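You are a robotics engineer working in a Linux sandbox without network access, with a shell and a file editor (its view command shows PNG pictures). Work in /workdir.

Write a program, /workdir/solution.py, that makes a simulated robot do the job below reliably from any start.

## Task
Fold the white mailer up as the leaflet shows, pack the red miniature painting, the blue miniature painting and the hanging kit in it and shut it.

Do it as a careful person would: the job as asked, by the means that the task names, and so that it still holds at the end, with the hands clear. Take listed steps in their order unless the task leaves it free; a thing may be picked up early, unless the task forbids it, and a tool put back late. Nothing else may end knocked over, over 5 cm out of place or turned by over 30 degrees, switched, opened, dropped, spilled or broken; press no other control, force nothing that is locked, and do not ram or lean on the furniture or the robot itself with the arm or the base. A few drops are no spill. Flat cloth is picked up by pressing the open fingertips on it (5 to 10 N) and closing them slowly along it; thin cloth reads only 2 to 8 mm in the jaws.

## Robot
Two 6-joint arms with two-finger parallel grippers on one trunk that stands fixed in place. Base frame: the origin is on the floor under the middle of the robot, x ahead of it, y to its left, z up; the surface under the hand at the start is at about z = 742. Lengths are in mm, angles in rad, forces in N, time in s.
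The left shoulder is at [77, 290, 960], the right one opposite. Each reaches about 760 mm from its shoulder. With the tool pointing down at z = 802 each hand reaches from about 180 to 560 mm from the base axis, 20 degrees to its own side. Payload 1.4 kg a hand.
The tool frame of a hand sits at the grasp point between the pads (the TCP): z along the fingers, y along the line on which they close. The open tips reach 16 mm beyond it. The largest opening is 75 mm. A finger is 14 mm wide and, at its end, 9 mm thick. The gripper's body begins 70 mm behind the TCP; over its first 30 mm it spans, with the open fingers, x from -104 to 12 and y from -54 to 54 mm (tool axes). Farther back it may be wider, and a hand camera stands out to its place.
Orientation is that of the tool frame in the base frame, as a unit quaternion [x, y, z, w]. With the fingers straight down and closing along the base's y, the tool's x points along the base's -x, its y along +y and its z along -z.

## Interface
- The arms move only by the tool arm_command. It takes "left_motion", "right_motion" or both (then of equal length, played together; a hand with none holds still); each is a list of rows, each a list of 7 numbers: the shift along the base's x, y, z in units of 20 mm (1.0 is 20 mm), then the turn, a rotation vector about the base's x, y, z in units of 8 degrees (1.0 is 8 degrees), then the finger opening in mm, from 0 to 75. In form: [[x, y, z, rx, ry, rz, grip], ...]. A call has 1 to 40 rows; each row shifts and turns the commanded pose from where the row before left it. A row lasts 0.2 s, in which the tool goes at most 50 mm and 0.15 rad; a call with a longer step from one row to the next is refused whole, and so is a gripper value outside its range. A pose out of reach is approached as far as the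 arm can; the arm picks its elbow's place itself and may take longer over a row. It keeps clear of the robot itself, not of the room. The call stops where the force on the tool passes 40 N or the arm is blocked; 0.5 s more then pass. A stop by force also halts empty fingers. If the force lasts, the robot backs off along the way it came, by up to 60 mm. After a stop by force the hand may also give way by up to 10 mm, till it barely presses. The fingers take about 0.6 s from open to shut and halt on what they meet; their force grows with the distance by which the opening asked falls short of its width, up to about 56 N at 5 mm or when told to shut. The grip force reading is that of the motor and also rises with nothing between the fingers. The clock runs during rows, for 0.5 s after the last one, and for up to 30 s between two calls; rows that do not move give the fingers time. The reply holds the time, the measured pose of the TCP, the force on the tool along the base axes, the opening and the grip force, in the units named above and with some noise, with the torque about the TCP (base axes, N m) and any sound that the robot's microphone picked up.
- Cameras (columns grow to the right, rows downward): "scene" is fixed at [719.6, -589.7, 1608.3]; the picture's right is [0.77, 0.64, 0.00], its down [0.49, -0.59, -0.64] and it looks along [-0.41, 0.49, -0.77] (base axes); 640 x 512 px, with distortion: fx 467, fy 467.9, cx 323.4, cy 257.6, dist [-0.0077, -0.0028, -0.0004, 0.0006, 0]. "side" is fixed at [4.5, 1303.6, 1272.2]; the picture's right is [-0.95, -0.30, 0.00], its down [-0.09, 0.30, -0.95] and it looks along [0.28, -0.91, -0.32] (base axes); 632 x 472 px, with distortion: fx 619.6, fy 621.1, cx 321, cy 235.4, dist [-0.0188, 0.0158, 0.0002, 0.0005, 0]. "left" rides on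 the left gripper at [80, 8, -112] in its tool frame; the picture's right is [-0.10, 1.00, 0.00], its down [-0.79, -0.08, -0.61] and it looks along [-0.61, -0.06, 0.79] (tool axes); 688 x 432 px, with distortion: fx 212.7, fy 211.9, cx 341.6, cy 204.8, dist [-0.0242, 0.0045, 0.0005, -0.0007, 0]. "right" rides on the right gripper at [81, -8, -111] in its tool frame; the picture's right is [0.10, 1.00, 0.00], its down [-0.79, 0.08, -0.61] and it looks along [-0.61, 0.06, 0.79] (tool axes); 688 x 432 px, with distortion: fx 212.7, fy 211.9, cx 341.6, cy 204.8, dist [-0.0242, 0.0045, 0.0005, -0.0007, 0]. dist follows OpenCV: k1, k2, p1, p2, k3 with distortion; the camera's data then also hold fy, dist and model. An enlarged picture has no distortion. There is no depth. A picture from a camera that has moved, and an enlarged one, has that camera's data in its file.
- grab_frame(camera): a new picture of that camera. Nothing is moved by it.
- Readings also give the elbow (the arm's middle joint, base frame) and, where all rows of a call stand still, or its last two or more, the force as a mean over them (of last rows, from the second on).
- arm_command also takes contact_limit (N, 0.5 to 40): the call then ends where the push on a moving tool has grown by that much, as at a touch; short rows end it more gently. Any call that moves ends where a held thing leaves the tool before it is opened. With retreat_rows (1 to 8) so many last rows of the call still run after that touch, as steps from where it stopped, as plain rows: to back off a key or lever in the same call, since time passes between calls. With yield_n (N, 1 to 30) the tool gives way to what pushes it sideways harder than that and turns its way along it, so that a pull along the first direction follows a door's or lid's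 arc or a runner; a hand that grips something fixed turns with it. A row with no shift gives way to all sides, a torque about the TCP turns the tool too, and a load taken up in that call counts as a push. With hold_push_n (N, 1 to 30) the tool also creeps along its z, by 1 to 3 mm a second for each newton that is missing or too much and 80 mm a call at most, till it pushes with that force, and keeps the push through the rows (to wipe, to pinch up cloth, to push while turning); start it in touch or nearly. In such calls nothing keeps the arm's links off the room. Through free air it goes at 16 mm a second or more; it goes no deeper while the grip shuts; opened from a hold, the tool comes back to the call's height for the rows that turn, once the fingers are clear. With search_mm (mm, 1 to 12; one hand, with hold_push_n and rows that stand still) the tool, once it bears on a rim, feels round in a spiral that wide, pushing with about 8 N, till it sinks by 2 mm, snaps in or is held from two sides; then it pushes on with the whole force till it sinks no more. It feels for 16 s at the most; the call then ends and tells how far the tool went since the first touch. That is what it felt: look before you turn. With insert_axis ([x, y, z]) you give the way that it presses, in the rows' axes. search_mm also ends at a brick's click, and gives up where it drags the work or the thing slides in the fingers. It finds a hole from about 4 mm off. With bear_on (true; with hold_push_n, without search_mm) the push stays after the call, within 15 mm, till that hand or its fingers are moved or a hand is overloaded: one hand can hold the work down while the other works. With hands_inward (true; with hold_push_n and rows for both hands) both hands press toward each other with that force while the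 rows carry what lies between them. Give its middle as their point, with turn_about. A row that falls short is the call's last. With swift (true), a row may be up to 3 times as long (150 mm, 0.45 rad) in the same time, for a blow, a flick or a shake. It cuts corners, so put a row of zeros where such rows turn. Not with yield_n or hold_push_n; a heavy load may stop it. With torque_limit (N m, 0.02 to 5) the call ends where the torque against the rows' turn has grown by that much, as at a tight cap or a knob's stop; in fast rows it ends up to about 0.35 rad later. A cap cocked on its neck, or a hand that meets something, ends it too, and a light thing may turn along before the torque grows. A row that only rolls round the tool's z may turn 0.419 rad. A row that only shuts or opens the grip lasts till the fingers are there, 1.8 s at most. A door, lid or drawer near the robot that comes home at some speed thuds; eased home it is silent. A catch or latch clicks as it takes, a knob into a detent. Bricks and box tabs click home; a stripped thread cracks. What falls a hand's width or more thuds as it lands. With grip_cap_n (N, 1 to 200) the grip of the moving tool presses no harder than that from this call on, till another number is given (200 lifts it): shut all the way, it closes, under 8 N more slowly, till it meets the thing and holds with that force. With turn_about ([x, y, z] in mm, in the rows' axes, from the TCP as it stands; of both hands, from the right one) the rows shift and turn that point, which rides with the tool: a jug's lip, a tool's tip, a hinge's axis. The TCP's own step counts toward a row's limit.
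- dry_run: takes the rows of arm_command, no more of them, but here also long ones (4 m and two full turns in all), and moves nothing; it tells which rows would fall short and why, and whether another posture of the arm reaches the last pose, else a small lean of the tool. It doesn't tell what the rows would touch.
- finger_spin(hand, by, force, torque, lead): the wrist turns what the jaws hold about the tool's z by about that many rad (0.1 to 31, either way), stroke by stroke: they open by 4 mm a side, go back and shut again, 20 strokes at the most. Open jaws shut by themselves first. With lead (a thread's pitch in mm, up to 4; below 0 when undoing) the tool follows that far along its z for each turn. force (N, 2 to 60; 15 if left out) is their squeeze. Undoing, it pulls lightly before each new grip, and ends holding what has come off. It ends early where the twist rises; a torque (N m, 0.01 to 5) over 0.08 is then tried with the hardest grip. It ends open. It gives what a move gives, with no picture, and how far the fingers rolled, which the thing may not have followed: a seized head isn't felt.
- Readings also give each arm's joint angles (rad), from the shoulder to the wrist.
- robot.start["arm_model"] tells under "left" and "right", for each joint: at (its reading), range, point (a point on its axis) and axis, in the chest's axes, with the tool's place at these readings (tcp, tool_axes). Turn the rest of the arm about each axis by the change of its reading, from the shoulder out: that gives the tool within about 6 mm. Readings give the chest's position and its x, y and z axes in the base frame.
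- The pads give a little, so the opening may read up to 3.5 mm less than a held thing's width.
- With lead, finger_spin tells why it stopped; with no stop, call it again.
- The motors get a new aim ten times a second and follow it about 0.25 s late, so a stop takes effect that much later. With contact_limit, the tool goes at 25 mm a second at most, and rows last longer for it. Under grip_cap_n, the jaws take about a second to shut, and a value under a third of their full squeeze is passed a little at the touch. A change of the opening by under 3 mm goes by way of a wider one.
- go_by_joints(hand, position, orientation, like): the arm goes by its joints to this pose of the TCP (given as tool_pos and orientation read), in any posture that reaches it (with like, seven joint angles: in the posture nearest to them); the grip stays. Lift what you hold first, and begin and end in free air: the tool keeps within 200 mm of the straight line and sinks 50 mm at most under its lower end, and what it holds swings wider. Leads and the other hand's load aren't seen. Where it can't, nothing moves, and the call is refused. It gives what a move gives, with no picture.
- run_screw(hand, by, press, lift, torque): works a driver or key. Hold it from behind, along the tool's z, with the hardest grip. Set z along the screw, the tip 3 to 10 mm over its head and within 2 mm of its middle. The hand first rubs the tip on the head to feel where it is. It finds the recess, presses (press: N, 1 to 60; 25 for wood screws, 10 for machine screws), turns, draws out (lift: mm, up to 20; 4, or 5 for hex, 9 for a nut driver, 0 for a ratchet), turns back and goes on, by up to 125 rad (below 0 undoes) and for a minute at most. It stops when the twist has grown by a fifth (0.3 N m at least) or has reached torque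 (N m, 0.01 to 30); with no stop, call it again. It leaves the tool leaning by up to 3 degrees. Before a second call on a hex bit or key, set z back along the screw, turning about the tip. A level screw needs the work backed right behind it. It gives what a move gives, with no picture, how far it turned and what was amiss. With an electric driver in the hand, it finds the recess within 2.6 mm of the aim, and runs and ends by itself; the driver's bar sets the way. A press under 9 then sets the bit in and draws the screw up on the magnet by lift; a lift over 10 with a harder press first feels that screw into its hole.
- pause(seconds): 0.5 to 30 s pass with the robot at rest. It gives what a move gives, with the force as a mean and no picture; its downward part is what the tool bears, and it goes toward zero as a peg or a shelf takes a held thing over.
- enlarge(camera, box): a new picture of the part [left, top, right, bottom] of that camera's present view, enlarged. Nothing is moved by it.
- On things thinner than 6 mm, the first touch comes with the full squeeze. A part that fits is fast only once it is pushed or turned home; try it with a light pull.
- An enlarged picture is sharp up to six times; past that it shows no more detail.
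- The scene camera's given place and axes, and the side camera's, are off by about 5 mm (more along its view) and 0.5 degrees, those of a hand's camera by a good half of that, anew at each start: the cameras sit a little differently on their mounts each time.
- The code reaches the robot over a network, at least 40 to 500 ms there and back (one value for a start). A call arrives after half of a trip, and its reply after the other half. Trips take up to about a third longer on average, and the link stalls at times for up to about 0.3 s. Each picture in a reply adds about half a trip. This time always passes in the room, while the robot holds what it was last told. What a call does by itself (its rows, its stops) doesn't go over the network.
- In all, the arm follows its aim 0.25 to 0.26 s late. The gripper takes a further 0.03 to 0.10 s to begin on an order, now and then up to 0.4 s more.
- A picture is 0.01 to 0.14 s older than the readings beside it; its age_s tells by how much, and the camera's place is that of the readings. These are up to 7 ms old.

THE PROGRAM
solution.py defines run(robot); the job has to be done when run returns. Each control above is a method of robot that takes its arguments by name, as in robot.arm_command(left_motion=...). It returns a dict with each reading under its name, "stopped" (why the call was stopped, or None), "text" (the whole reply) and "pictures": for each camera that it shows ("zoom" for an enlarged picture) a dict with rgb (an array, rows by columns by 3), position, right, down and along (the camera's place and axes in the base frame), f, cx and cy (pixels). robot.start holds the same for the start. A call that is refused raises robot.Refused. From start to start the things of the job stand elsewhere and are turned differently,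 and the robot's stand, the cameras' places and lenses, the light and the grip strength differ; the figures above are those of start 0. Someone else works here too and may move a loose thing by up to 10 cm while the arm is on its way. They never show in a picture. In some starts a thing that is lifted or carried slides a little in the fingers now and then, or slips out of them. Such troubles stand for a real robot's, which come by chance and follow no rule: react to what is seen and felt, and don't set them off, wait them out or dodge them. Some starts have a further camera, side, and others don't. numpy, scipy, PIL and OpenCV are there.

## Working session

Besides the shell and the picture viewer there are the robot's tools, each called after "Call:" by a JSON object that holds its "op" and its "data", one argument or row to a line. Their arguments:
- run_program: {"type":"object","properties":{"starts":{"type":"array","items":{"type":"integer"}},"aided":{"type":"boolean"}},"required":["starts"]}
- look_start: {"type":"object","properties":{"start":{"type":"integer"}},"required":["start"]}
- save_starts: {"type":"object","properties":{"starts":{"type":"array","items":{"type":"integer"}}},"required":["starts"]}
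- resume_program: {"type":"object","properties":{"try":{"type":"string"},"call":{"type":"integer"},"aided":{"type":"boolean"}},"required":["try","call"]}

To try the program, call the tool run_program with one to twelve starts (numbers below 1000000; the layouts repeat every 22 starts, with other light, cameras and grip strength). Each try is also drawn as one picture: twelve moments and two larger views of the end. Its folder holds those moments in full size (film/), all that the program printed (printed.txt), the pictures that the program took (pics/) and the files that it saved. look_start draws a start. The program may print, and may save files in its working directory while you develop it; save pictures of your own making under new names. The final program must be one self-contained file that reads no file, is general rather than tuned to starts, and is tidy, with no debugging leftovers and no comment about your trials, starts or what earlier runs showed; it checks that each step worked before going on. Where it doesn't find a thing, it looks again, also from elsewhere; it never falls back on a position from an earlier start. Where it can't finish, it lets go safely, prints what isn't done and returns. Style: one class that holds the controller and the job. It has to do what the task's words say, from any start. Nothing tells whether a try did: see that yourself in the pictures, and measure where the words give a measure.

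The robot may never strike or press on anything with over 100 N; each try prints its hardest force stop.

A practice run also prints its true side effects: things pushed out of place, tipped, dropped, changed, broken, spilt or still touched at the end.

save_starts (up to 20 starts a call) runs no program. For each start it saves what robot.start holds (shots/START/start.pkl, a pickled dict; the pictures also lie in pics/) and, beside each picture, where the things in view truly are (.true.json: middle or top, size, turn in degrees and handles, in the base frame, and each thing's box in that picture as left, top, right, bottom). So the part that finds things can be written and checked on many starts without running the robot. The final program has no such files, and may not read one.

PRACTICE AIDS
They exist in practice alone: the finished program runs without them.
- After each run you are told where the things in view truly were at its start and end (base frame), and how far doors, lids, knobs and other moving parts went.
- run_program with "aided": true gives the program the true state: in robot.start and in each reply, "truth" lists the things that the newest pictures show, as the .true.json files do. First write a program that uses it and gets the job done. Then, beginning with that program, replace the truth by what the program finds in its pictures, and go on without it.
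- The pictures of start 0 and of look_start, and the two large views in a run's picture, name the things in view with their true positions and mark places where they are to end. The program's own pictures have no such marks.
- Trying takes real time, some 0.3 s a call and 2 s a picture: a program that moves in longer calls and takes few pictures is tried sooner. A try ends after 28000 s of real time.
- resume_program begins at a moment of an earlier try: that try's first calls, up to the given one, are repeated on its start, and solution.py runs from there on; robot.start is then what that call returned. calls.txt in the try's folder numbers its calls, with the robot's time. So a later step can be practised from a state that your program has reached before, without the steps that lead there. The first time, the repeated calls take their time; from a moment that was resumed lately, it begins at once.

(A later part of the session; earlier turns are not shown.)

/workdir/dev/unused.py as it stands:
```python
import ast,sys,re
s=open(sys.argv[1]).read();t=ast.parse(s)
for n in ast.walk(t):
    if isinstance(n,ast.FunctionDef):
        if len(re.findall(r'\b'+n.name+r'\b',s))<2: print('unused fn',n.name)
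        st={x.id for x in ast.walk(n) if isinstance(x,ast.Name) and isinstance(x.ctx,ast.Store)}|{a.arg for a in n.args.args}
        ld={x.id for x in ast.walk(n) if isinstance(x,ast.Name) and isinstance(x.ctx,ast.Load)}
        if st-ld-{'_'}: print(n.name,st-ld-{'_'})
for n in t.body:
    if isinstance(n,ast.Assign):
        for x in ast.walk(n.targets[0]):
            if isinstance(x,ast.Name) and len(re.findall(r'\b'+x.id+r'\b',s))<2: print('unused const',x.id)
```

```bash
cd /workdir; diff solution.py dev/solution_notes_103.py && echo same; python3 dev/final.py; python3 dev/unused.py; sed -n 1,460p solution.py
```

```text
same
1735 lines; long: 0
"""Folds the white mailer, packs the two paintings and the hanging kit into it and shuts it.

Room frame: x to the robot's right, y ahead of it, z up from the table (mm, degrees).
Mailer frame: origin under the middle of its floor, x to its right wall, y to its back wall.
"""
import contextlib
import itertools
import re
from collections import namedtuple

import cv2
import numpy as np
from scipy.ndimage import map_coordinates
from scipy.signal import fftconvolve
from scipy.spatial.distance import cdist
from scipy.spatial.transform import Rotation


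def rot(vector):
    return cv2.Rodrigues(np.array(vector, float))[0]


def unrot(matrix):
    return Rotation.from_matrix(matrix[:3, :3]).as_rotvec()


def spin(axis, degrees):
    return rot(np.eye(3)['xyz'.index(axis)] * np.radians(degrees))


def pose(turn, place):
    matrix = np.eye(4)
    matrix[:3, :3], matrix[:3, 3] = turn, place
    return matrix


def flat(x, y, heading=0.0):
    """A pose on the table."""
    return pose(spin('z', heading), (x, y, 0))


def up(height):
    return pose(np.eye(3), (0, 0, height))


def unflat(matrix):
    return np.array([matrix[0, 3], matrix[1, 3], np.degrees(np.arctan2(matrix[1, 0], matrix[0, 0]))])


def carry(matrix, points):
    return np.asarray(points, float) @ matrix[:3, :3].T + matrix[:3, 3]


def polar(radius, degrees):
    return radius * np.array([np.cos(np.radians(degrees)), np.sin(np.radians(degrees))])


def wrap(degrees, period=360):
    return (degrees + period / 2) % period - period / 2


def refine(misses, guess, rounds, soft):
    """Least squares that heeds misses beyond `soft` less and less. Gives the fit, its misses and its weight matrix."""
    guess = np.array(guess, float)
    for _ in range(rounds):
        now = misses(guess)
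        heed = 1 / np.sqrt(1 + (now / soft) ** 2)
        slopes = np.array([(misses(guess + 0.01 * unit) - now) * 100 * heed for unit in np.eye(len(guess))])
        weight = slopes @ slopes.T + 1e-6 * np.eye(len(guess))
        guess -= np.linalg.solve(weight, slopes @ (now * heed))
    return guess, misses(guess), weight


def mirrored(half):
    return half + [(-x, y) for x, y in half[::-1] if x]


inv = np.linalg.inv
norm = np.linalg.norm

HANDS = ('left', 'right')
SIGN = {'left': -1, 'right': 1}
OTHER = {'left': 'right', 'right': 'left'}
ROOM = pose(spin('z', -90), (0, 0, 742))  # the room frame in the robot's base frame
JOINTS = [0, 1, 3, 4, 5, 6]
SPRINGS = np.array([80, 80, 80, 10, 10, 10])  # stiffness of the joints, N m per rad
FRICTION = np.radians([.15, .35, .22, .25, .23, .2])  # the lag that their friction causes
DOWN = np.array([[0., -1, 0], [-1, 0, 0], [0, 0, -1]])  # fingers down, camera toward the robot
TIP = 16.0  # from the TCP to the fingertips
PAD = 8.4  # thickness of a fingertip
CARD = 2.8
WALL = 73.0
LEAFLET = (420, 193)  # width and depth of the leaflet's stand
CELL = 5
TABLE = np.stack(np.meshgrid(np.arange(-800, 801, CELL), np.arange(50, 901, CELL), [CARD]), -1)[:, :, 0]

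# Where the mailer is worked on: x, y and heading.
SIDEWAYS = (150, 420, 90)
STRAIGHT = (0, 388, 0)
CLOSE_BY = (0, 350, 0)
REST = ((265, 365, 200), 25, 5, -5)  # where the right hand rests and looks from: place, lean, pitch and roll

# The blank, panel by panel: parent, a point of the crease, its axis, outline when flat.
PANELS = {
    'floor': (None, (0, 0), (1, 0), mirrored([(93.5, -56.5), (93.5, 56.5)])),
    'front': ('floor', (0, -56.5), (-1, 0), mirrored(
        [(0, -118.6), (5.4, -120), (9.6, -124), (11.1, -129.6), (90.3, -129.6), (90.3, -56.5)])),
    'back': ('floor', (0, 56.5), (1, 0), mirrored([(90.3, 56.5), (90.3, 130.2)])),
    'lid': ('back', (0, 130), (1, 0), mirrored([(82.6, 130), (82.6, 240.5)])),
    'flap': ('lid', (0, 240.5), (1, 0), mirrored(
        [(77.3, 240.5), (77.3, 286.3), (76, 293), (71.3, 300.7), (64, 305.6), (55, 307.3)]))}
SIDE_PANELS = {
    'front ear': ('front', 90, [(90, -127.5), (117.5, -125.8), (142.2, -111.8), (142.2, -64.2), (138.3, -60.3),
                                (90, -60.3)]),
    'back ear': ('back', 90, [(90, 60.3), (138.3, 60.3), (142.2, 64.2), (142.2, 111.8), (117.5, 125.8), (90, 127.5)]),
    'outer': ('floor', 93.5, [(93.5, -58), (166.5, -58), (166.5, 58), (93.5, 58)]),
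    'top': ('outer', 166.5, [(166.5, -53.7), (173, -53.7), (173, 53.7), (166.5, 53.7)]),
    'inner': ('top', 173, [(173, -53.5), (244, -50.7), (244, -41), (247, -38.5), (247, -21), (244, -18.5),
                           (244, 18.5), (247, 21), (247, 38.5), (244, 41), (244, 50.7), (173, 53.5)]),
    'wing': ('lid', 82.6, [(82.6, 132.8), (92.7, 134.3), (105, 139), (113, 144), (121, 150.6), (135, 164.8),
                           (146, 179.6), (145.8, 210.8), (82.6, 233.6)])}
PANELS.update({
    f'{hand} {name}': (f'{hand} {parent}' if parent in SIDE_PANELS else parent, (SIGN[hand] * crease, 0),
                       (0, -SIGN[hand]), [(SIGN[hand] * x, y) for x, y in outline][::SIGN[hand]])
    for hand in HANDS for name, (parent, crease, outline) in SIDE_PANELS.items()})
LID_PANELS = ['lid', 'flap', 'left wing', 'right wing']

PLAY = {'front': (-4, 120), 'back': (40, 100), 'lid': (-12, 104), 'flap': (-12, 130), 'ear': (-76, 130),
        'outer': (-2, 94), 'top': (-2, 100), 'inner': (-2, 112), 'wing': (-8, 130)}  # the angles that creases may have

# Points on the card's edges in a view: panel, place in the blank, pixel, outward direction, and whether they are clear.
Contour = namedtuple('Contour', 'panels points pixels outward clear')

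# The mailer as views show it: how well they bear it out, the share of its outline found, its pose and its creases.
Fit = namedtuple('Fit', 'evidence share box bend')

# A stop on a hand's way: pose, opening, the force to push with, and where that force acts
# (how far across the jaws, and how far behind the fingertips).
Stop = namedtuple('Stop', 'pose opening push across behind', defaults=(None, (0, 0, 0), 0.0, 0.0))

# What is packed, in this order: size, and colour (hue, its spread, least saturation).
GOODS = {'red miniature painting': ((75, 52, 16), (0, 16, 0.43)),
         'blue miniature painting': ((75, 52, 16), (217, 25, 0.31)),
         'hanging kit': ((70, 44, 16), (50, 10, 0.51))}
LEANS = (0, 12, -12, 24, -24, 36)  # of a hand that takes one of them, along its length
PACKING_LEANS = (18, 12, 24)


class Failure(Exception):
    """A step cannot be done."""


class Packer:
    """The controller of both arms, their eyes, and the job."""

    def __init__(self, robot):
        self.robot = robot
        self.reading = {key: value for key, value in robot.start.items() if key != 'pictures'}
        self.chain = {hand: self.read_chain(robot.start, hand) for hand in HANDS}
        self.errors = {hand: np.zeros(24) for hand in HANDS}
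        self.command = {hand: self.read_pose(hand) for hand in HANDS}
        self.grip = {hand: min(75.0, self.reading[f'{hand}_width']) for hand in HANDS}
        self.droop = {hand: np.zeros(6) for hand in HANDS}
        self.adrift = set()  # hands whose call ended early, so that their commanded pose is known only roughly
        self.tint = {camera: np.ones(3, np.float32) for camera in (*HANDS, 'scene')}  # gains against colour casts
        self.brink = None  # the y of the table's near edge
        self.box = None  # the mailer's pose
        self.bend = dict.fromkeys(PANELS, 0.0)  # the angle of each panel's crease
        self.chart, self.rim_panel, self.rim_point, self.rim_direction = self.survey()
        self.goods = {}  # the poses of the goods that lie on the table
        self.load = None  # the hand that holds one of them, its name, and the grasp
        self.clicks = 0

    # ------------------------------------------------------------ kinematics

    @staticmethod
    def read_chain(start, hand):
        model = start['arm_model'][hand]
        chest = inv(ROOM) @ pose(np.eye(3), start['chest position'])
        axes = np.array(model['axis'], float)[JOINTS] @ chest[:3, :3].T
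        tool = pose(Rotation.from_matrix(np.array(model['tool_axes']).T).as_matrix(), model['tcp'])
        return {'at': np.array(model['at'])[JOINTS], 'range': np.array(model['range'])[JOINTS],
                'points': carry(chest, np.array(model['point'])[JOINTS]),
                'axes': axes / norm(axes, axis=1)[:, None], 'tool': chest @ tool}

    def forward(self, hand, joints):
        """The tool's pose, the joints' axes and a point on each, as the motors have them."""
        chain, link, axes, points = self.chain[hand], np.eye(4), [], []
        for axis, point, angle in zip(chain['axes'], chain['points'], joints - chain['at']):
            axes.append(link[:3, :3] @ axis)
            points.append(carry(link, point))
            turn = rot(axis * angle)
            link = link @ pose(turn, point - turn @ point)
        return link @ chain['tool'], np.array(axes), np.array(points)

    def inverse(self, hand, goal, joints=None):
        """Joint angles for a pose, and the miss that is left."""
        limits = self.chain[hand]['range']
        joints = np.array([0.5, 0.5, 1.4, 1.0, 1.55, 0.5]) if joints is None else joints.copy()
        for _ in range(60):
            tool, axes, points = self.forward(hand, joints)
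            miss = np.r_[goal[:3, 3] - tool[:3, 3], 200 * unrot(goal[:3, :3] @ tool[:3, :3].T)]
            if norm(miss) < 0.05:
                break
            jacobian = np.vstack([np.cross(axes, tool[:3, 3] - points).T, 200 * axes.T])
            step = np.linalg.solve(jacobian.T @ jacobian + 25 * np.eye(6), jacobian.T @ miss)
            before = joints
            joints = np.clip(joints + step * min(1, 0.4 / np.abs(step).max()), limits[:, 0] + .06, limits[:, 1] - .06)
            if np.abs(joints - before).max() < 1e-4:
                break
        return joints, norm(miss)

    def true_pose(self, hand, joints, errors=None):
        """The tool's pose with the joints' offsets, their sag and the shoulder's misplacement."""
        errors = self.errors[hand] if errors is None else errors
        tool, axes, points = self.forward(hand, joints)
        order = np.arange(6)[:, None]
        levers = (carry(tool, (-44, 0, -110)) - points + (order < 3) * (points[3] - points)
                  + (order < 2) * 1.3 * (points[2] - points))
        load = (axes * np.cross(levers, (0, 0, -1))).sum(1) / 100
        turn, middle = rot(np.radians(errors[12:15])), np.array([0, 400, 0])
        shoulder = pose(turn, middle - turn @ middle + errors[15:18])
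        return shoulder @ self.forward(hand, joints + np.radians(errors[:6] + errors[6:12] * load))[0]

    def read_pose(self, hand):
        turn = Rotation.from_quat(self.reading[f'{hand}_orientation']).as_matrix()
        return inv(ROOM) @ pose(turn, self.reading[f'{hand}_tool_pos'])

    def read_joints(self, hand):
        return self.inverse(hand, self.read_pose(hand), np.array(self.reading[f'{hand}_joint angles'])[JOINTS])[0]

    def where(self, hand):
        return self.true_pose(hand, self.read_joints(hand))

    def motor_joints(self, hand, goal):
        """The readings at which the tool truly is at the goal, or as near as it gets, and the miss."""
        joints, asked = None, goal
        for _ in range(3):
            joints, miss = self.inverse(hand, asked, joints)
            asked = goal @ inv(self.true_pose(hand, joints)) @ self.forward(hand, joints)[0]
        return joints, miss

    def wind_up(self, hand, joints, push, across, behind):
        """How far beyond their angles the soft joints must be sent for a fingertip to push with a force."""
        tool, axes, points = self.forward(hand, joints)
        return np.cross(axes, carry(tool, (0, -SIGN[hand] * across, TIP - behind)) - points) @ push / 1000 / SPRINGS

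    def order_pose(self, hand, joints):
        limits = self.chain[hand]['range']
        return self.forward(hand, np.clip(joints, limits[:, 0] + .06, limits[:, 1] - .06))[0]

    def wound(self, hand, stop):
        """The pose that a hand is sent to for a stop."""
        joints = self.inverse(hand, stop.pose)[0]
        return self.order_pose(hand, joints + self.wind_up(hand, joints, stop.push, stop.across, stop.behind))

    @staticmethod
    def aim(hand, place, lean=0.0, pitch=0.0, roll=0.0, across=0.0, back=0.0):
        """A tool pose, written for the right hand and mirrored for the left.

        The fingertips point inward by lean and ahead by pitch; roll turns the camera outward. The point that
        comes to the place lies level with the tips, `across` from the middle of the jaws (outward at roll 0)
        and `back` toward the camera.
        """
        turn = spin('y', lean) @ spin('x', pitch) @ spin('z', roll) @ DOWN
        goal = pose(turn, np.array(place, float) - turn @ (back, -across, TIP))
        return goal if hand == 'right' else np.diag([-1., 1, 1, 1]) @ goal @ np.diag([1., -1, 1, 1])

    @staticmethod
    def finger_points(opening, spacing=9):
        points = []
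        for z in np.arange(TIP, -67, -spacing):
            slope = np.interp(-z, (-16, 15, 37, 49), (-6, -35, -59, -98))
            thick = np.interp(-z, (-16, 55), (PAD, 21))
            points += [(x, side * (opening / 2 + depth), z) for side in (-1, 1) for depth in (0, thick)
                       for x in np.linspace(slope, 6, int((6 - slope) / spacing) + 2)]
        return np.array(points)

    def hull(self, hand, goal, opening):
        """The arm at a pose as parts made of balls (middles, radius); None if it is out of reach."""
        joints, miss = self.inverse(hand, goal)
        if miss > 1:
            return None
        _, axes, points = self.forward(hand, joints)

        def block(low, high):
            return carry(goal, list(itertools.product(*(np.linspace(a, b, int((b - a) / 15) + 2)
                                                        for a, b in zip(low, high)))))

        return {'fingers': (carry(goal, self.finger_points(opening)), 0),
                'body': (block((-101, -51, -97), (9, 51, -73)), 4),
                'camera': (block((76, -17, -134), (100, 17, -110)), 4),
                'bracket': (carry(goal, np.linspace((-20, 0, -150), (80, 0, -135), 8)), 10),
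                'motor': (carry(goal, np.linspace((-44, 0, -110), (-44, 0, -200), 7)), 32),
                'wrist': (np.r_[np.linspace(points[4] - 20 * axes[4], points[4], 3),
                                np.linspace(points[3] - 20 * axes[3], points[3] + 20 * axes[3], 4)], 35),
                'forearm': (np.linspace(points[2], points[3], 12), 30)}

    @staticmethod
    def gap(one, other):
        """The distance between two hulls."""
        return min(cdist(a, b).min() - r - s for a, r in one.values() for b, s in other.values())

    @staticmethod
    def trunk_gap(hull):
        low, high = np.array([-400, -110, 98]), np.array([400, 145, 131])
        return min(norm(np.maximum(0, np.maximum(low - points, points - high)), axis=1).min() - radius
                   for part, (points, radius) in hull.items() if part != 'forearm')

    def margin(self, hand, goal, opening=0):
        """How much room an arm has at a pose: to the trunk, to the table and to its joints' ends."""
        hull = self.hull(hand, goal, opening)
        if hull is None:
            return -99.0
        joints, (low, high) = self.inverse(hand, goal)[0], self.chain[hand]['range'].T
        return min(self.trunk_gap(hull) - 18, 3 * np.degrees(np.minimum(joints - low, high - joints).min() - .06),
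                   *(points[:, 2].min() - radius for part, (points, radius) in hull.items() if part != 'fingers'))

    # ------------------------------------------------------------ motion

    def call(self, control, **arguments):
        reply = getattr(self.robot, control)(**arguments)
        self.reading.update({key: value for key, value in reply.items() if key != 'pictures'})
        self.clicks += reply['text'].count('click')
        return reply

    def rows(self, hand, stops, step, turn):
        """The rows that lead through the stops, each with the number of its stop."""
        rows, here, grip = [], self.command[hand], self.grip[hand]
        for number, (goal, opening) in enumerate(stops):
            grip = grip if opening is None else opening
            shift = ROOM[:3, :3] @ (goal[:3, 3] - here[:3, 3])
            twist = ROOM[:3, :3] @ unrot(goal[:3, :3] @ here[:3, :3].T)
            count = int(max(1, np.ceil(norm(shift) / step), np.ceil(norm(twist) / turn)))
            row = [*(shift / count / 20).tolist(), *(np.degrees(twist) / count / 8).tolist(), float(grip)]
            rows += [(row, number)] * count
            here = goal
        return rows

    def play(self, stops, step=30, turn=0.13, **options):
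        """Takes the motors through their stops; False if the call ended early.

        Card that leaves the jaws ends a call too, and then the hands go on to the stops that are left.
        """
        rows = {hand: self.rows(hand, path, step, turn) for hand, path in stops.items()}
        count = max(map(len, rows.values()))
        rows = {hand: part + [([0.0] * 6 + part[-1][0][6:], part[-1][1])] * (count - len(part))
                for hand, part in rows.items()}
        for first in range(0, count, 40):
            motions = {f'{hand}_motion': [row for row, _ in part[first:first + 40]] for hand, part in rows.items()}
            reply = self.call('arm_command', **motions, **options)
            short = re.search(r'\(row (\d+):[^)]*short by', reply['text'])
            ended = short or re.search(r'row (\d+)', reply['stopped'] or '')
            done = min(count, first + (int(ended[1]) if ended else 40))
            for hand, part in rows.items():
                for row, _ in part[first:done]:
                    twist, shift = np.radians(row[3:6]) * 8 @ ROOM[:3, :3], 20 * np.array(row[:3]) @ ROOM[:3, :3]
                    last = self.command[hand]
                    self.command[hand], self.grip[hand] = pose(rot(twist) @ last[:3, :3], last[:3, 3] + shift), row[6]
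            if reply['stopped']:
                self.command, self.adrift = {hand: self.read_pose(hand) for hand in HANDS}, set(HANDS)
            if short or reply['stopped']:
                self.adrift |= set(stops)
                return 'left the tool' in (reply['stopped'] or '') and self.play(
                    {hand: path[rows[hand][done - 1][1]:] for hand, path in stops.items()}, step, turn, **options)
        return True

    def orders(self, hand, path, frame=np.eye(4)):
        """For each stop: the joint angles that are wanted, those to be sent to get them, and the opening."""
        orders, before = [], self.read_joints(hand)
        for stop in path if isinstance(path, list) else [path]:
            stop = Stop(*stop) if isinstance(stop, tuple) else Stop(stop)
            wanted, miss = self.motor_joints(hand, frame @ stop.pose)
            if miss > 30:
                raise Failure(f'a place is out of reach of the {hand} hand')
            wind_up = self.wind_up(hand, wanted, frame[:3, :3] @ stop.push, stop.across, stop.behind)
            orders.append((wanted, wanted + self.lag(hand, wanted - before) + wind_up, stop.opening))
            before = wanted
        return orders

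    def move(self, paths, frame=np.eye(4), settle=0, **options):
        """Moves hands through true poses, given in the frame. A stop is a pose or a Stop."""
        orders = {hand: self.orders(hand, path, frame) for hand, path in paths.items()}
        arrived = self.play({hand: [(self.order_pose(hand, sent), opening) for _, sent, opening in part]
                             for hand, part in orders.items()}, **options)
        for _ in range(settle):
            late = {}
            for hand, (*_, (wanted, sent, _)) in orders.items():
                if norm((self.forward(hand, wanted)[0] - self.read_pose(hand))[:3, 3]) > 1.2:
                    sent += wanted - self.read_joints(hand)
                    late[hand] = [(self.order_pose(hand, sent), None)]
            arrived = arrived and (not late or self.play(late))
        return arrived

    def way(self, hand, stop, frame=np.eye(4)):
        """Stops on the straight way to a goal, with the wrist turning as its joints allow."""
        stop = Stop(*stop) if isinstance(stop, tuple) else Stop(stop)
        here, goal = self.where(hand), frame @ stop.pose
        start, end = self.read_joints(hand), self.motor_joints(hand, goal)[0]
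        return [Stop(pose(self.true_pose(hand, start + share * (end - start))[:3, :3],
                          here[:3, 3] + share * (goal - here)[:3, 3]), stop.opening)
                for share in np.linspace(0, 1, int(np.abs(end - start).max() / 0.8) + 2)[1:]]

    def travel(self, goals, frame=np.eye(4), **options):
        """Takes free hands straight to their goals."""
        for hand in goals:
            expected = self.order_pose(hand, self.read_joints(hand) + self.droop[hand])
            if hand in self.adrift or norm((expected - self.command[hand])[:3, 3]) > 8:
                self.anchor(hand)
        return self.move({hand: self.way(hand, stop, frame) for hand, stop in goals.items()},
                         step=45, turn=0.14, **options)

    def can_do(self, *turns):
        """Asks the robot whether the hands could take these turns, each a hand and its stops, one after the other."""
        motions = {f'{hand}_motion': [] for hand in HANDS}
        for hand, path in turns:
            try:
                stops = [(self.order_pose(hand, sent), 0) for _, sent, _ in self.orders(hand, path)]
            except Failure:
                return False
            rows = [row for row, _ in self.rows(hand, stops, 1000, 3)]
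            motions[f'{hand}_motion'] += rows
            motions[f'{OTHER[hand]}_motion'] += [[0.0] * 7] * len(rows)
        return 'short' not in self.call('dry_run', **motions)['text']

    def lag(self, hand, travel):
        """By how much the joints, held back by friction and weight, end short of their orders."""
        return self.droop[hand] + FRICTION * np.tanh(travel / 0.004)

    def anchor(self, hand):
        """Orders a free hand to its own place in absolute terms, so that its commanded pose is known exactly."""
        goal = self.order_pose(hand, self.read_joints(hand) + self.droop[hand])
        place = ROOM @ goal
        self.call('go_by_joints', hand=hand, position=place[:3, 3].tolist(),
                  orientation=Rotation.from_matrix(place[:3, :3]).as_quat().tolist(),
                  like=self.reading[f'{hand}_joint angles'])
        self.command[hand] = goal
        self.adrift -= {hand}

    def shift(self, offsets, opening=None, **options):
        """Moves hands by offsets in the room, from where they were last sent."""
        return self.play({hand: [(pose(np.eye(3), offset) @ self.command[hand], opening)]
                          for hand, offset in offsets.items()}, **options)

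    def jaws(self, hand, opening, force=200):
        """Opens or shuts the jaws and tells how wide they then are."""
        self.play({hand: [(self.command[hand], opening)] * 2}, grip_cap_n=force)
        return self.reading[f'{hand}_width']

    # ------------------------------------------------------------ pictures

    def picture(self, camera):
        view = dict(self.call('grab_frame', camera=camera)['pictures'][camera], camera=camera)
        turn = Rotation.from_matrix(np.array([view['right'], view['down'], view['along']]).T).as_matrix()
        view['pose'] = inv(ROOM) @ pose(turn, view['position'])
        if camera in HANDS:
            view['joints'], view['mount'] = self.read_joints(camera), inv(self.read_pose(camera)) @ view['pose']
            view['pose'] = self.camera_pose(view, self.errors[camera])
        view['colour'] = view['rgb'] * self.tint[camera]
        return viewTraceback (most recent call last):
  File "/workdir/dev/unused.py", line 2, in <module>
    s=open(sys.argv[1]).read();t=ast.parse(s)
           ~~~~~~~~^^^
IndexError: list index out of range
```

```bash
cd /workdir; python3 dev/unused.py solution.py; cp solution.py dev/solution_tidy_V0.py; grep -n "print(" solution.py; tail -45 solution.py
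```

```text
unused fn run
unused fn __init__
1727:            print(f'Stopped: {failure}. Not done: {", ".join(words for _, words in steps)}.')
1731:            print('The mailer is folded, packed and shut.')
    # ------------------------------------------------------------ the job

    def get_ready(self):
        for hand in HANDS:
            self.anchor(hand)
        self.free_blank()
        if not any(self.calibrate() for _ in range(3)):
            raise Failure('the cameras could not be matched with the arms')
        self.clear_table()
        self.recheck()

    def pack_all(self):
        for layer, name in enumerate(GOODS):
            self.pack(name, layer)

    def let_all_go(self):
        """Sets down what is held and takes the hands clear."""
        if self.load and self.holds():
            self.park()
        self.play({hand: [(self.read_pose(hand), None), *[(self.read_pose(hand), 75)] * 4,
                          (up(30) @ self.read_pose(hand) @ up(-60), 75)] for hand in HANDS}, step=15, grip_cap_n=200)
        self.rest()

    def steps(self):
        return [(self.get_ready, 'finding the things'), (self.raise_front, 'lifting the front wall'),
                (self.stand_walls, 'standing the front and back walls up'), (self.fold_ends, 'folding the side walls'),
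                (self.pack_all, 'packing'), (self.ready_lid, 'folding the wings and the flap'),
                (self.shut, 'shutting the lid')]

    def work(self):
        steps = self.steps()
        try:
            while steps:
                steps[0][0]()
                steps.pop(0)
        except (Failure, self.robot.Refused) as failure:
            print(f'Stopped: {failure}. Not done: {", ".join(words for _, words in steps)}.')
            with contextlib.suppress(Failure, self.robot.Refused):
                self.let_all_go()
        else:
            print('The mailer is folded, packed and shut.')


def run(robot):
    Packer(robot).work()
```

Call:
{"op": "run_program", "data": {
  "starts": [209,210,211,212,213,214,215,216,217,218,219,220]
}}

```text
start 209: the program ran to its end; ended at 1152 s after 515 calls; force stops 0; side effects: none; picture: runs/112_start209/film.png
truly, at the start (base frame, mm): white mailer middle [418.0, 12.0, 743.0], turned -104.0 degrees; red miniature painting middle [507.0, 312.0, 750.0], turned -134.0 degrees; white mailer inside top [422.0, 11.0, 745.0], turned -104.0 degrees; blue miniature painting middle [572.0, 193.0, 750.0], turned -17.0 degrees; hanging kit middle [402.0, -290.0, 750.0], turned 173.0 degrees; white mailer right front ear middle [301.0, -78.0, 743.0], turned to -0.0 degrees (shut 90.0, open 0.0); white mailer left front ear middle [356.0, 146.0, 743.0], turned to -0.0 degrees (shut 90.0, open 0.0); white mailer front wall middle [328.0, 34.0, 743.0], turned to 0.0 degrees (shut 90.0, open 0.0); white mailer right outer wall middle [387.0, -114.0, 743.0], turned to -0.0 degrees (shut 90.0, open 0.0); white mailer right wall top middle [377.0, -153.0, 743.0], turned to 0.0 degrees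 (shut 90.0, open 0.0); white mailer right inner wall middle [368.0, -191.0, 743.0], turned to 0.0 degrees (shut 90.0, open 0.0); white mailer left outer wall middle [449.0, 138.0, 743.0], turned to -0.0 degrees (shut 90.0, open 0.0); white mailer left wall top middle [458.0, 177.0, 743.0], turned to 0.0 degrees (shut 90.0, open 0.0); white mailer left inner wall middle [468.0, 215.0, 743.0], turned to 0.0 degrees (shut 90.0, open 0.0); white mailer right back ear middle [479.0, -122.0, 743.0], turned to 0.0 degrees (shut 90.0, open 0.0); white mailer back wall middle [508.0, -11.0, 743.0], turned to -0.0 degrees (shut 90.0, open 0.0)
truly, at the end (base frame, mm): white mailer middle [334.0, -2.0, 743.0], turned -93.0 degrees; red miniature painting middle [342.0, 5.0, 753.0], turned 88.0 degrees; white mailer inside top [338.0, -2.0, 745.0], turned -93.0 degrees; blue miniature painting middle [343.0, 8.0, 769.0], turned -90.0 degrees; hanging kit middle [347.0, -5.0, 785.0], turned -92.0 degrees; white mailer right wall top middle [330.0, -92.0, 816.0], turned to 92.7 degrees (shut 90.0, open 0.0); white mailer left wall top middle [338.0, 88.0, 817.0], turned to 89.6 degrees (shut 90.0, open 0.0); white mailer right outer wall middle [330.0, -96.0, 780.0], turned to 89.6 degrees (shut 90.0, open 0.0); white mailer left outer wall middle [338.0, 91.0, 780.0], turned to 89.6 degrees (shut 90.0, open 0.0); white mailer right back ear middle [362.0, -94.0, 779.0], turned to 89.5 degrees (shut 90.0, open 0.0); white mailer left back ear middle [371.0, 86.0, 779.0], turned to 89.5 degrees (shut 90.0, open 0.0); white mailer right inner wall middle [330.0, -89.0, 780.0], turned to 86.7 degrees (shut 90.0, open 0.0); white mailer left inner wall middle [338.0, 84.0, 781.0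], turned to 89.8 degrees (shut 90.0, open 0.0); white mailer left front ear middle [306.0, 89.0, 780.0], turned to 89.5 degrees (shut 90.0, open 0.0); white mailer right lid wing middle [336.0, -79.0, 788.0], turned to 101.7 degrees (shut 90.0, open 0.0); white mailer left lid wing middle [343.0, 74.0, 788.0], turned to 100.8 degrees (shut 90.0, open 0.0)
truly, parts that move: white mailer right front ear turns from 90 (shut) to 0 (open) degrees: -0 at the start, -50.9 to 172 on the way, 89.5 at the end; white mailer left front ear turns from 90 (shut) to 0 (open) degrees: -0 at the start, -50.9 to 172 on the way, 89.5 at the end; white mailer front wall turns from 90 (shut) to 0 (open) degrees: 0 at the start, 0 to 154.4 on the way, 87.7 at the end; white mailer right outer wall turns from 90 (shut) to 0 (open) degrees: -0 at the start, -0.1 to 90.5 on the way, 89.6 at the end; white mailer right wall top turns from 90 (shut) to 0 (open) degrees: 0 at the start, 0 to 99.3 on the way, 92.7 at the end; white mailer right inner wall turns from 90 (shut) to 0 (open) degrees: 0 at the start, 0 to 98.7 on the way, 86.7 at the end; white mailer left outer wall turns from 90 (shut) to 0 (open) degrees: -0 at the start, -0.1 to 90.4 on the way, 89.6 at the end; white mailer left wall top turns from 90 (shut) to 0 (open) degrees: 0 at the start, -0.1 to 99.7 on the way, 89.6 at the end
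The mailer is folded, packed and shut.

start 210: the program ran to its end; ended at 1127 s after 486 calls; force stops 0; side effects: none; picture: runs/112_start210/film.png
truly, at the start (base frame, mm): white mailer middle [367.0, -36.0, 743.0], turned 54.0 degrees; red miniature painting middle [363.0, 253.0, 750.0], turned 96.0 degrees; white mailer inside top [364.0, -34.0, 745.0], turned 54.0 degrees; blue miniature painting middle [252.0, 287.0, 750.0], turned -49.0 degrees; hanging kit middle [329.0, -293.0, 750.0], turned -129.0 degrees; white mailer left outer wall middle [292.0, -142.0, 743.0], turned to -0.0 degrees (shut 90.0, open 0.0); white mailer left wall top middle [268.0, -174.0, 743.0], turned to 0.0 degrees (shut 90.0, open 0.0); white mailer left front ear middle [375.0, -183.0, 743.0], turned to -0.0 degrees (shut 90.0, open 0.0); white mailer left inner wall middle [246.0, -206.0, 743.0], turned to 0.0 degrees (shut 90.0, open 0.0); white mailer left back ear middle [226.0, -76.0, 743.0], turned to 0.0 degrees (shut 90.0, open 0.0); white mailer front wall middle [443.0, -90.0, 743.0], turned to 0.0 degrees (shut 90.0, open 0.0); white mailer back wall middle [291.0, 18.0, 743.0], turned to -0.0 degrees (shut 90.0, open 0.0); white mailer right lid wing middle [281.0, 160.0, 743.0], turned to 0.0 degrees (shut 90.0, open 0.0); white mailer right back ear middle [360.0, 111.0, 743.0], turned to 0.0 degrees (shut 90.0, open 0.0); white mailer left lid wing middle [154.0, -18.0, 743.0], turned to 0.0 degrees (shut 90.0, open 0.0); white mailer lid middle [217.0, 71.0, 743.0], turned to -0.0 degrees (shut 90.0, open 0.0)
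truly, at the end (base frame, mm): white mailer middle [355.0, 10.0, 743.0], turned -91.0 degrees; red miniature painting middle [366.0, 16.0, 753.0], turned 90.0 degrees; white mailer inside top [359.0, 10.0, 745.0], turned -91.0 degrees; blue miniature painting middle [367.0, 13.0, 769.0], turned -88.0 degrees; hanging kit middle [369.0, 6.0, 785.0], turned -91.0 degrees; white mailer left wall top middle [356.0, 101.0, 817.0], turned to 88.2 degrees (shut 90.0, open 0.0); white mailer right wall top middle [354.0, -80.0, 817.0], turned to 87.1 degrees (shut 90.0, open 0.0); white mailer left outer wall middle [356.0, 104.0, 780.0], turned to 89.6 degrees (shut 90.0, open 0.0); white mailer left back ear middle [389.0, 100.0, 779.0], turned to 89.5 degrees (shut 90.0, open 0.0); white mailer left inner wall middle [356.0, 97.0, 781.0], turned to 91.2 degrees (shut 90.0, open 0.0); white mailer right outer wall middle [354.0, -83.0, 780.0], turned to 89.6 degrees (shut 90.0, open 0.0); white mailer left front ear middle [323.0, 101.0, 780.0], turned to 89.5 degrees (shut 90.0, open 0.0); white mailer left lid wing middle [362.0, 87.0, 788.0], turned to 100.7 degrees (shut 90.0, open 0.0); white mailer right back ear middle [387.0, -80.0, 779.0], turned to 89.5 degrees (shut 90.0, open 0.0); white mailer right inner wall middle [354.0, -76.0, 781.0], turned to 92.3 degrees (shut 90.0, open 0.0); white mailer right lid wing middle [360.0, -66.0, 788.0], turned to 101.6 degrees (shut 90.0, open 0.0)
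truly, parts that move: white mailer left outer wall turns from 90 (shut) to 0 (open) degrees: -0 at the start, -0 to 90.4 on the way, 89.6 at the end; white mailer left wall top turns from 90 (shut) to 0 (open) degrees: 0 at the start, 0 to 99.8 on the way, 88.2 at the end; white mailer left front ear turns from 90 (shut) to 0 (open) degrees: -0 at the start, -28 to 172 on the way, 89.5 at the end; white mailer left inner wall turns from 90 (shut) to 0 (open) degrees: 0 at the start, 0 to 110.1 on the way, 91.2 at the end; white mailer left back ear turns from 90 (shut) to 0 (open) degrees: 0 at the start, -45.6 to 164.8 on the way, 89.5 at the end; white mailer front wall turns from 90 (shut) to 0 (open) degrees: 0 at the start, 0 to 148.6 on the way, 86.9 at the end; white mailer back wall turns from 90 (shut) to 0 (open) degrees: -0 at the start, -0 to 152.5 on the way, 88.2 at the end; white mailer right lid wing turns from 90 (shut) to 0 (open) degrees: 0 at the start, 0 to 172 on the way, 101.6 at the end
The mailer is folded, packed and shut.

start 211: the program ran to its end; ended at 1107 s after 489 calls; force stops 0; side effects: none; picture: runs/112_start211/film.png
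truly, at the start (base frame, mm): white mailer middle [454.0, -42.0, 743.0], turned -140.0 degrees; red miniature painting middle [376.0, 194.0, 750.0], turned -131.0 degrees; white mailer inside top [457.0, -45.0, 745.0], turned -140.0 degrees; blue miniature painting middle [357.0, 354.0, 750.0], turned 66.0 degrees; hanging kit middle [377.0, -231.0, 750.0], turned -50.0 degrees; white mailer right front ear middle [307.0, -46.0, 743.0], turned to -0.0 degrees (shut 90.0, open 0.0); white mailer right outer wall middle [355.0, -126.0, 743.0], turned to -0.0 degrees (shut 90.0, open 0.0); white mailer right wall top middle [325.0, -151.0, 743.0], turned to 0.0 degrees (shut 90.0, open 0.0); white mailer right inner wall middle [295.0, -177.0, 743.0], turned to 0.0 degrees (shut 90.0, open 0.0); white mailer front wall middle [394.0, 29.0, 743.0], turned to 0.0 degrees (shut 90.0, open 0.0); white mailer right back ear middle [426.0, -186.0, 743.0], turned to 0.0 degrees (shut 90.0, open 0.0); white mailer left front ear middle [483.0, 103.0, 743.0], turned to -0.0 degrees (shut 90.0, open 0.0); white mailer back wall middle [514.0, -113.0, 743.0], turned to -0.0 degrees (shut 90.0, open 0.0); white mailer right lid wing middle [490.0, -253.0, 743.0], turned to 0.0 degrees (shut 90.0, open 0.0); white mailer left outer wall middle [554.0, 42.0, 743.0], turned to -0.0 degrees (shut 90.0, open 0.0); white mailer lid middle [573.0, -183.0, 743.0], turned to -0.0 degrees (shut 90.0, open 0.0)
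truly, at the end (base frame, mm): white mailer middle [352.0, 1.0, 743.0], turned -90.0 degrees; red miniature painting middle [362.0, 5.0, 753.0], turned 91.0 degrees; white mailer inside top [356.0, 1.0, 745.0], turned -90.0 degrees; blue miniature painting middle [363.0, 5.0, 769.0], turned -83.0 degrees; hanging kit middle [365.0, -1.0, 785.0], turned 90.0 degrees; white mailer left wall top middle [352.0, 91.0, 816.0], turned to 93.1 degrees (shut 90.0, open 0.0); white mailer right wall top middle [352.0, -90.0, 816.0], turned to 91.6 degrees (shut 90.0, open 0.0); white mailer left outer wall middle [352.0, 94.0, 780.0], turned to 89.6 degrees (shut 90.0, open 0.0); white mailer right outer wall middle [352.0, -93.0, 780.0], turned to 89.6 degrees (shut 90.0, open 0.0); white mailer left back ear middle [384.0, 91.0, 780.0], turned to 89.5 degrees (shut 90.0, open 0.0); white mailer right back ear middle [384.0, -90.0, 780.0], turned to 89.5 degrees (shut 90.0, open 0.0); white mailer left inner wall middle [352.0, 87.0, 780.0], turned to 86.3 degrees (shut 90.0, open 0.0); white mailer right inner wall middle [352.0, -86.0, 780.0], turned to 87.8 degrees (shut 90.0, open 0.0); white mailer left lid wing middle [358.0, 77.0, 788.0], turned to 102.6 degrees (shut 90.0, open 0.0); white mailer left front ear middle [318.0, 91.0, 780.0], turned to 89.5 degrees (shut 90.0, open 0.0); white mailer right front ear middle [318.0, -90.0, 780.0], turned to 89.5 degrees (shut 90.0, open 0.0)
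truly, parts that move: white mailer right front ear turns from 90 (shut) to 0 (open) degrees: -0 at the start, -37.8 to 172 on the way, 89.5 at the end; white mailer right outer wall turns from 90 (shut) to 0 (open) degrees: -0 at the start, -0 to 90.5 on the way, 89.6 at the end; white mailer right wall top turns from 90 (shut) to 0 (open) degrees: 0 at the start, -0.1 to 99.1 on the way, 91.6 at the end; white mailer right inner wall turns from 90 (shut) to 0 (open) degrees: 0 at the start, -0.1 to 108.5 on the way, 87.8 at the end; white mailer front wall turns from 90 (shut) to 0 (open) degrees: 0 at the start, 0 to 150.9 on the way, 86.7 at the end; white mailer right back ear turns from 90 (shut) to 0 (open) degrees: 0 at the start, -40.3 to 171.8 on the way, 89.5 at the end; white mailer left front ear turns from 90 (shut) to 0 (open) degrees: -0 at the start, -37.8 to 172 on the way, 89.5 at the end; white mailer back wall turns from 90 (shut) to 0 (open) degrees: -0 at the start, -0 to 151.1 on the way, 87.6 at the end
The mailer is folded, packed and shut.

start 212: the program ran to its end; ended at 1162 s after 467 calls; force stops 0; side effects: none; picture: runs/112_start212/film.png
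truly, at the start (base frame, mm): white mailer middle [402.0, 118.0, 743.0], turned -8.0 degrees; red miniature painting middle [232.0, 322.0, 750.0], turned 52.0 degrees; white mailer inside top [403.0, 122.0, 745.0], turned -8.0 degrees; blue miniature painting middle [287.0, 458.0, 750.0], turned 173.0 degrees; hanging kit middle [536.0, -91.0, 750.0], turned -107.0 degrees; white mailer left front ear middle [275.0, 45.0, 743.0], turned to -0.0 degrees (shut 90.0, open 0.0); white mailer front wall middle [389.0, 27.0, 743.0], turned to 0.0 degrees (shut 90.0, open 0.0); white mailer left outer wall middle [274.0, 137.0, 743.0], turned to -0.0 degrees (shut 90.0, open 0.0); white mailer left wall top middle [234.0, 143.0, 743.0], turned to 0.0 degrees (shut 90.0, open 0.0); white mailer left lid wing middle [321.0, 316.0, 743.0], turned to 0.0 degrees (shut 90.0, open 0.0); white mailer left inner wall middle [196.0, 149.0, 743.0], turned to 0.0 degrees (shut 90.0, open 0.0); white mailer tuck flap middle [442.0, 388.0, 743.0], turned to -0.0 degrees (shut 90.0, open 0.0); white mailer lid middle [429.0, 301.0, 743.0], turned to -0.0 degrees (shut 90.0, open 0.0); white mailer left back ear middle [302.0, 226.0, 743.0], turned to 0.0 degrees (shut 90.0, open 0.0); white mailer right front ear middle [503.0, 11.0, 743.0], turned to -0.0 degrees (shut 90.0, open 0.0); white mailer back wall middle [416.0, 211.0, 743.0], turned to -0.0 degrees (shut 90.0, open 0.0)
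truly, at the end (base frame, mm): white mailer middle [346.0, 2.0, 743.0], turned -89.0 degrees; red miniature painting middle [354.0, 4.0, 753.0], turned -88.0 degrees; white mailer inside top [350.0, 2.0, 745.0], turned -89.0 degrees; blue miniature painting middle [354.0, 7.0, 769.0], turned 92.0 degrees; hanging kit middle [357.0, 5.0, 785.0], turned -88.0 degrees; white mailer left wall top middle [344.0, 92.0, 817.0], turned to 85.2 degrees (shut 90.0, open 0.0); white mailer right wall top middle [347.0, -89.0, 817.0], turned to 82.6 degrees (shut 90.0, open 0.0); white mailer left outer wall middle [344.0, 95.0, 780.0], turned to 89.6 degrees (shut 90.0, open 0.0); white mailer left back ear middle [376.0, 92.0, 779.0], turned to 89.5 degrees (shut 90.0, open 0.0); white mailer right outer wall middle [348.0, -92.0, 780.0], turned to 89.6 degrees (shut 90.0, open 0.0); white mailer left inner wall middle [344.0, 88.0, 781.0], turned to 94.2 degrees (shut 90.0, open 0.0); white mailer right back ear middle [380.0, -88.0, 779.0], turned to 89.5 degrees (shut 90.0, open 0.0); white mailer right inner wall middle [347.0, -85.0, 781.0], turned to 96.8 degrees (shut 90.0, open 0.0); white mailer left lid wing middle [349.0, 79.0, 788.0], turned to 101.1 degrees (shut 90.0, open 0.0); white mailer left front ear middle [311.0, 91.0, 780.0], turned to 89.5 degrees (shut 90.0, open 0.0); white mailer right front ear middle [314.0, -89.0, 780.0], turned to 89.5 degrees (shut 90.0, open 0.0)
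truly, parts that move: white mailer left front ear turns from 90 (shut) to 0 (open) degrees: -0 at the start, -59.8 to 172 on the way, 89.5 at the end; white mailer front wall turns from 90 (shut) to 0 (open) degrees: 0 at the start, 0 to 156.9 on the way, 87.1 at the end; white mailer left outer wall turns from 90 (shut) to 0 (open) degrees: -0 at the start, -0 to 90.4 on the way, 89.6 at the end; white mailer left wall top turns from 90 (shut) to 0 (open) degrees: 0 at the start, 0 to 99.5 on the way, 85.2 at the end; white mailer left lid wing turns from 90 (shut) to 0 (open) degrees: 0 at the start, 0 to 172 on the way, 101.1 at the end; white mailer left inner wall turns from 90 (shut) to 0 (open) degrees: 0 at the start, 0 to 109.8 on the way, 94.2 at the end; white mailer tuck flap turns from 90 (shut) to 0 (open) degrees: -0 at the start, -1.9 to 114.2 on the way, 85.6 at the end; white mailer lid turns from 90 (shut) to 0 (open) degrees: -0 at the start, -6.5 to 93.8 on the way, 93.8 at the end
The mailer is folded, packed and shut.

start 213: the program ran to its end; ended at 1142 s after 494 calls; force stops 0; side effects: none; picture: runs/112_start213/film.png
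truly, at the start (base frame, mm): white mailer middle [415.0, -68.0, 743.0], turned -68.0 degrees; red miniature painting middle [463.0, 156.0, 750.0], turned -101.0 degrees; white mailer inside top [419.0, -67.0, 745.0], turned -68.0 degrees; blue miniature painting middle [424.0, 258.0, 750.0], turned 75.0 degrees; hanging kit middle [485.0, -463.0, 750.0], turned -36.0 degrees; white mailer front wall middle [329.0, -103.0, 743.0], turned to -0.0 degrees (shut 90.0, open 0.0); white mailer right front ear middle [373.0, -209.0, 743.0], turned to -0.0 degrees (shut 90.0, open 0.0); white mailer left front ear middle [288.0, 5.0, 743.0], turned to -0.0 degrees (shut 90.0, open 0.0); white mailer right outer wall middle [463.0, -189.0, 743.0], turned to -0.0 degrees (shut 90.0, open 0.0); white mailer right wall top middle [478.0, -226.0, 743.0], turned to 0.0 degrees (shut 90.0, open 0.0); white mailer left outer wall middle [367.0, 52.0, 743.0], turned to -0.0 degrees (shut 90.0, open 0.0); white mailer right inner wall middle [492.0, -263.0, 743.0], turned to 0.0 degrees (shut 90.0, open 0.0); white mailer back wall middle [502.0, -34.0, 743.0], turned to -0.0 degrees (shut 90.0, open 0.0); white mailer right back ear middle [543.0, -142.0, 743.0], turned to 0.0 degrees (shut 90.0, open 0.0); white mailer left wall top middle [353.0, 89.0, 743.0], turned to 0.0 degrees (shut 90.0, open 0.0); white mailer left back ear middle [458.0, 72.0, 743.0], turned to 0.0 degrees (shut 90.0, open 0.0)
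truly, at the end (base frame, mm): white mailer middle [352.0, -5.0, 743.0], turned -89.0 degrees; red miniature painting middle [362.0, 1.0, 753.0], turned -86.0 degrees; white mailer inside top [356.0, -5.0, 745.0], turned -89.0 degrees; blue miniature painting middle [364.0, 3.0, 769.0], turned 93.0 degrees; hanging kit middle [366.0, -10.0, 785.0], turned 92.0 degrees; white mailer left wall top middle [350.0, 85.0, 816.0], turned to 92.3 degrees (shut 90.0, open 0.0); white mailer right wall top middle [353.0, -95.0, 817.0], turned to 87.7 degrees (shut 90.0, open 0.0); white mailer left outer wall middle [350.0, 88.0, 780.0], turned to 89.6 degrees (shut 90.0, open 0.0); white mailer left back ear middle [383.0, 85.0, 780.0], turned to 89.5 degrees (shut 90.0, open 0.0); white mailer right outer wall middle [353.0, -99.0, 780.0], turned to 89.6 degrees (shut 90.0, open 0.0); white mailer left inner wall middle [350.0, 81.0, 780.0], turned to 87.2 degrees (shut 90.0, open 0.0); white mailer right back ear middle [386.0, -95.0, 780.0], turned to 89.5 degrees (shut 90.0, open 0.0); white mailer left lid wing middle [357.0, 72.0, 788.0], turned to 100.5 degrees (shut 90.0, open 0.0); white mailer right inner wall middle [353.0, -92.0, 781.0], turned to 91.8 degrees (shut 90.0, open 0.0); white mailer left front ear middle [317.0, 84.0, 780.0], turned to 89.5 degrees (shut 90.0, open 0.0); white mailer right front ear middle [320.0, -96.0, 780.0], turned to 89.5 degrees (shut 90.0, open 0.0)
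truly, parts that move: white mailer front wall turns from 90 (shut) to 0 (open) degrees: -0 at the start, -0 to 150 on the way, 86.6 at the end; white mailer right front ear turns from 90 (shut) to 0 (open) degrees: -0 at the start, -34.6 to 172 on the way, 89.5 at the end; white mailer left front ear turns from 90 (shut) to 0 (open) degrees: -0 at the start, -34.6 to 172 on the way, 89.5 at the end; white mailer right outer wall turns from 90 (shut) to 0 (open) degrees: -0 at the start, -0 to 90.5 on the way, 89.6 at the end; white mailer right wall top turns from 90 (shut) to 0 (open) degrees: 0 at the start, -0.1 to 99 on the way, 87.7 at the end; white mailer left outer wall turns from 90 (shut) to 0 (open) degrees: -0 at the start, -0 to 90.5 on the way, 89.6 at the end; white mailer right inner wall turns from 90 (shut) to 0 (open) degrees: 0 at the start, -0.1 to 102.3 on the way, 91.8 at the end; white mailer back wall turns from 90 (shut) to 0 (open) degrees: -0 at the start, -0 to 150.5 on the way, 87.3 at the end
The mailer is folded, packed and shut.

start 214: the program ran to its end; ended at 1104 s after 500 calls; force stops 1, the hardest at 40 N; side effects: none; picture: runs/112_start214/film.png
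truly, at the start (base frame, mm): white mailer middle [402.0, -49.0, 743.0], turned -135.0 degrees; red miniature painting middle [449.0, 318.0, 750.0], turned -33.0 degrees; white mailer inside top [405.0, -52.0, 745.0], turned -135.0 degrees; blue miniature painting middle [315.0, 251.0, 750.0], turned 2.0 degrees; hanging kit middle [384.0, -348.0, 750.0], turned 81.0 degrees; white mailer left front ear middle [420.0, 97.0, 743.0], turned to -0.0 degrees (shut 90.0, open 0.0); white mailer right outer wall middle [310.0, -140.0, 743.0], turned to -0.0 degrees (shut 90.0, open 0.0); white mailer right wall top middle [281.0, -168.0, 743.0], turned to 0.0 degrees (shut 90.0, open 0.0); white mailer right front ear middle [256.0, -64.0, 743.0], turned to -0.0 degrees (shut 90.0, open 0.0); white mailer right inner wall middle [253.0, -195.0, 743.0], turned to 0.0 degrees (shut 90.0, open 0.0); white mailer front wall middle [337.0, 17.0, 743.0], turned to 0.0 degrees (shut 90.0, open 0.0); white mailer right back ear middle [384.0, -195.0, 743.0], turned to 0.0 degrees (shut 90.0, open 0.0); white mailer left outer wall middle [495.0, 42.0, 743.0], turned to -0.0 degrees (shut 90.0, open 0.0); white mailer left wall top middle [523.0, 70.0, 743.0], turned to 0.0 degrees (shut 90.0, open 0.0); white mailer back wall middle [468.0, -115.0, 743.0], turned to -0.0 degrees (shut 90.0, open 0.0); white mailer left inner wall middle [551.0, 98.0, 743.0], turned to 0.0 degrees (shut 90.0, open 0.0)
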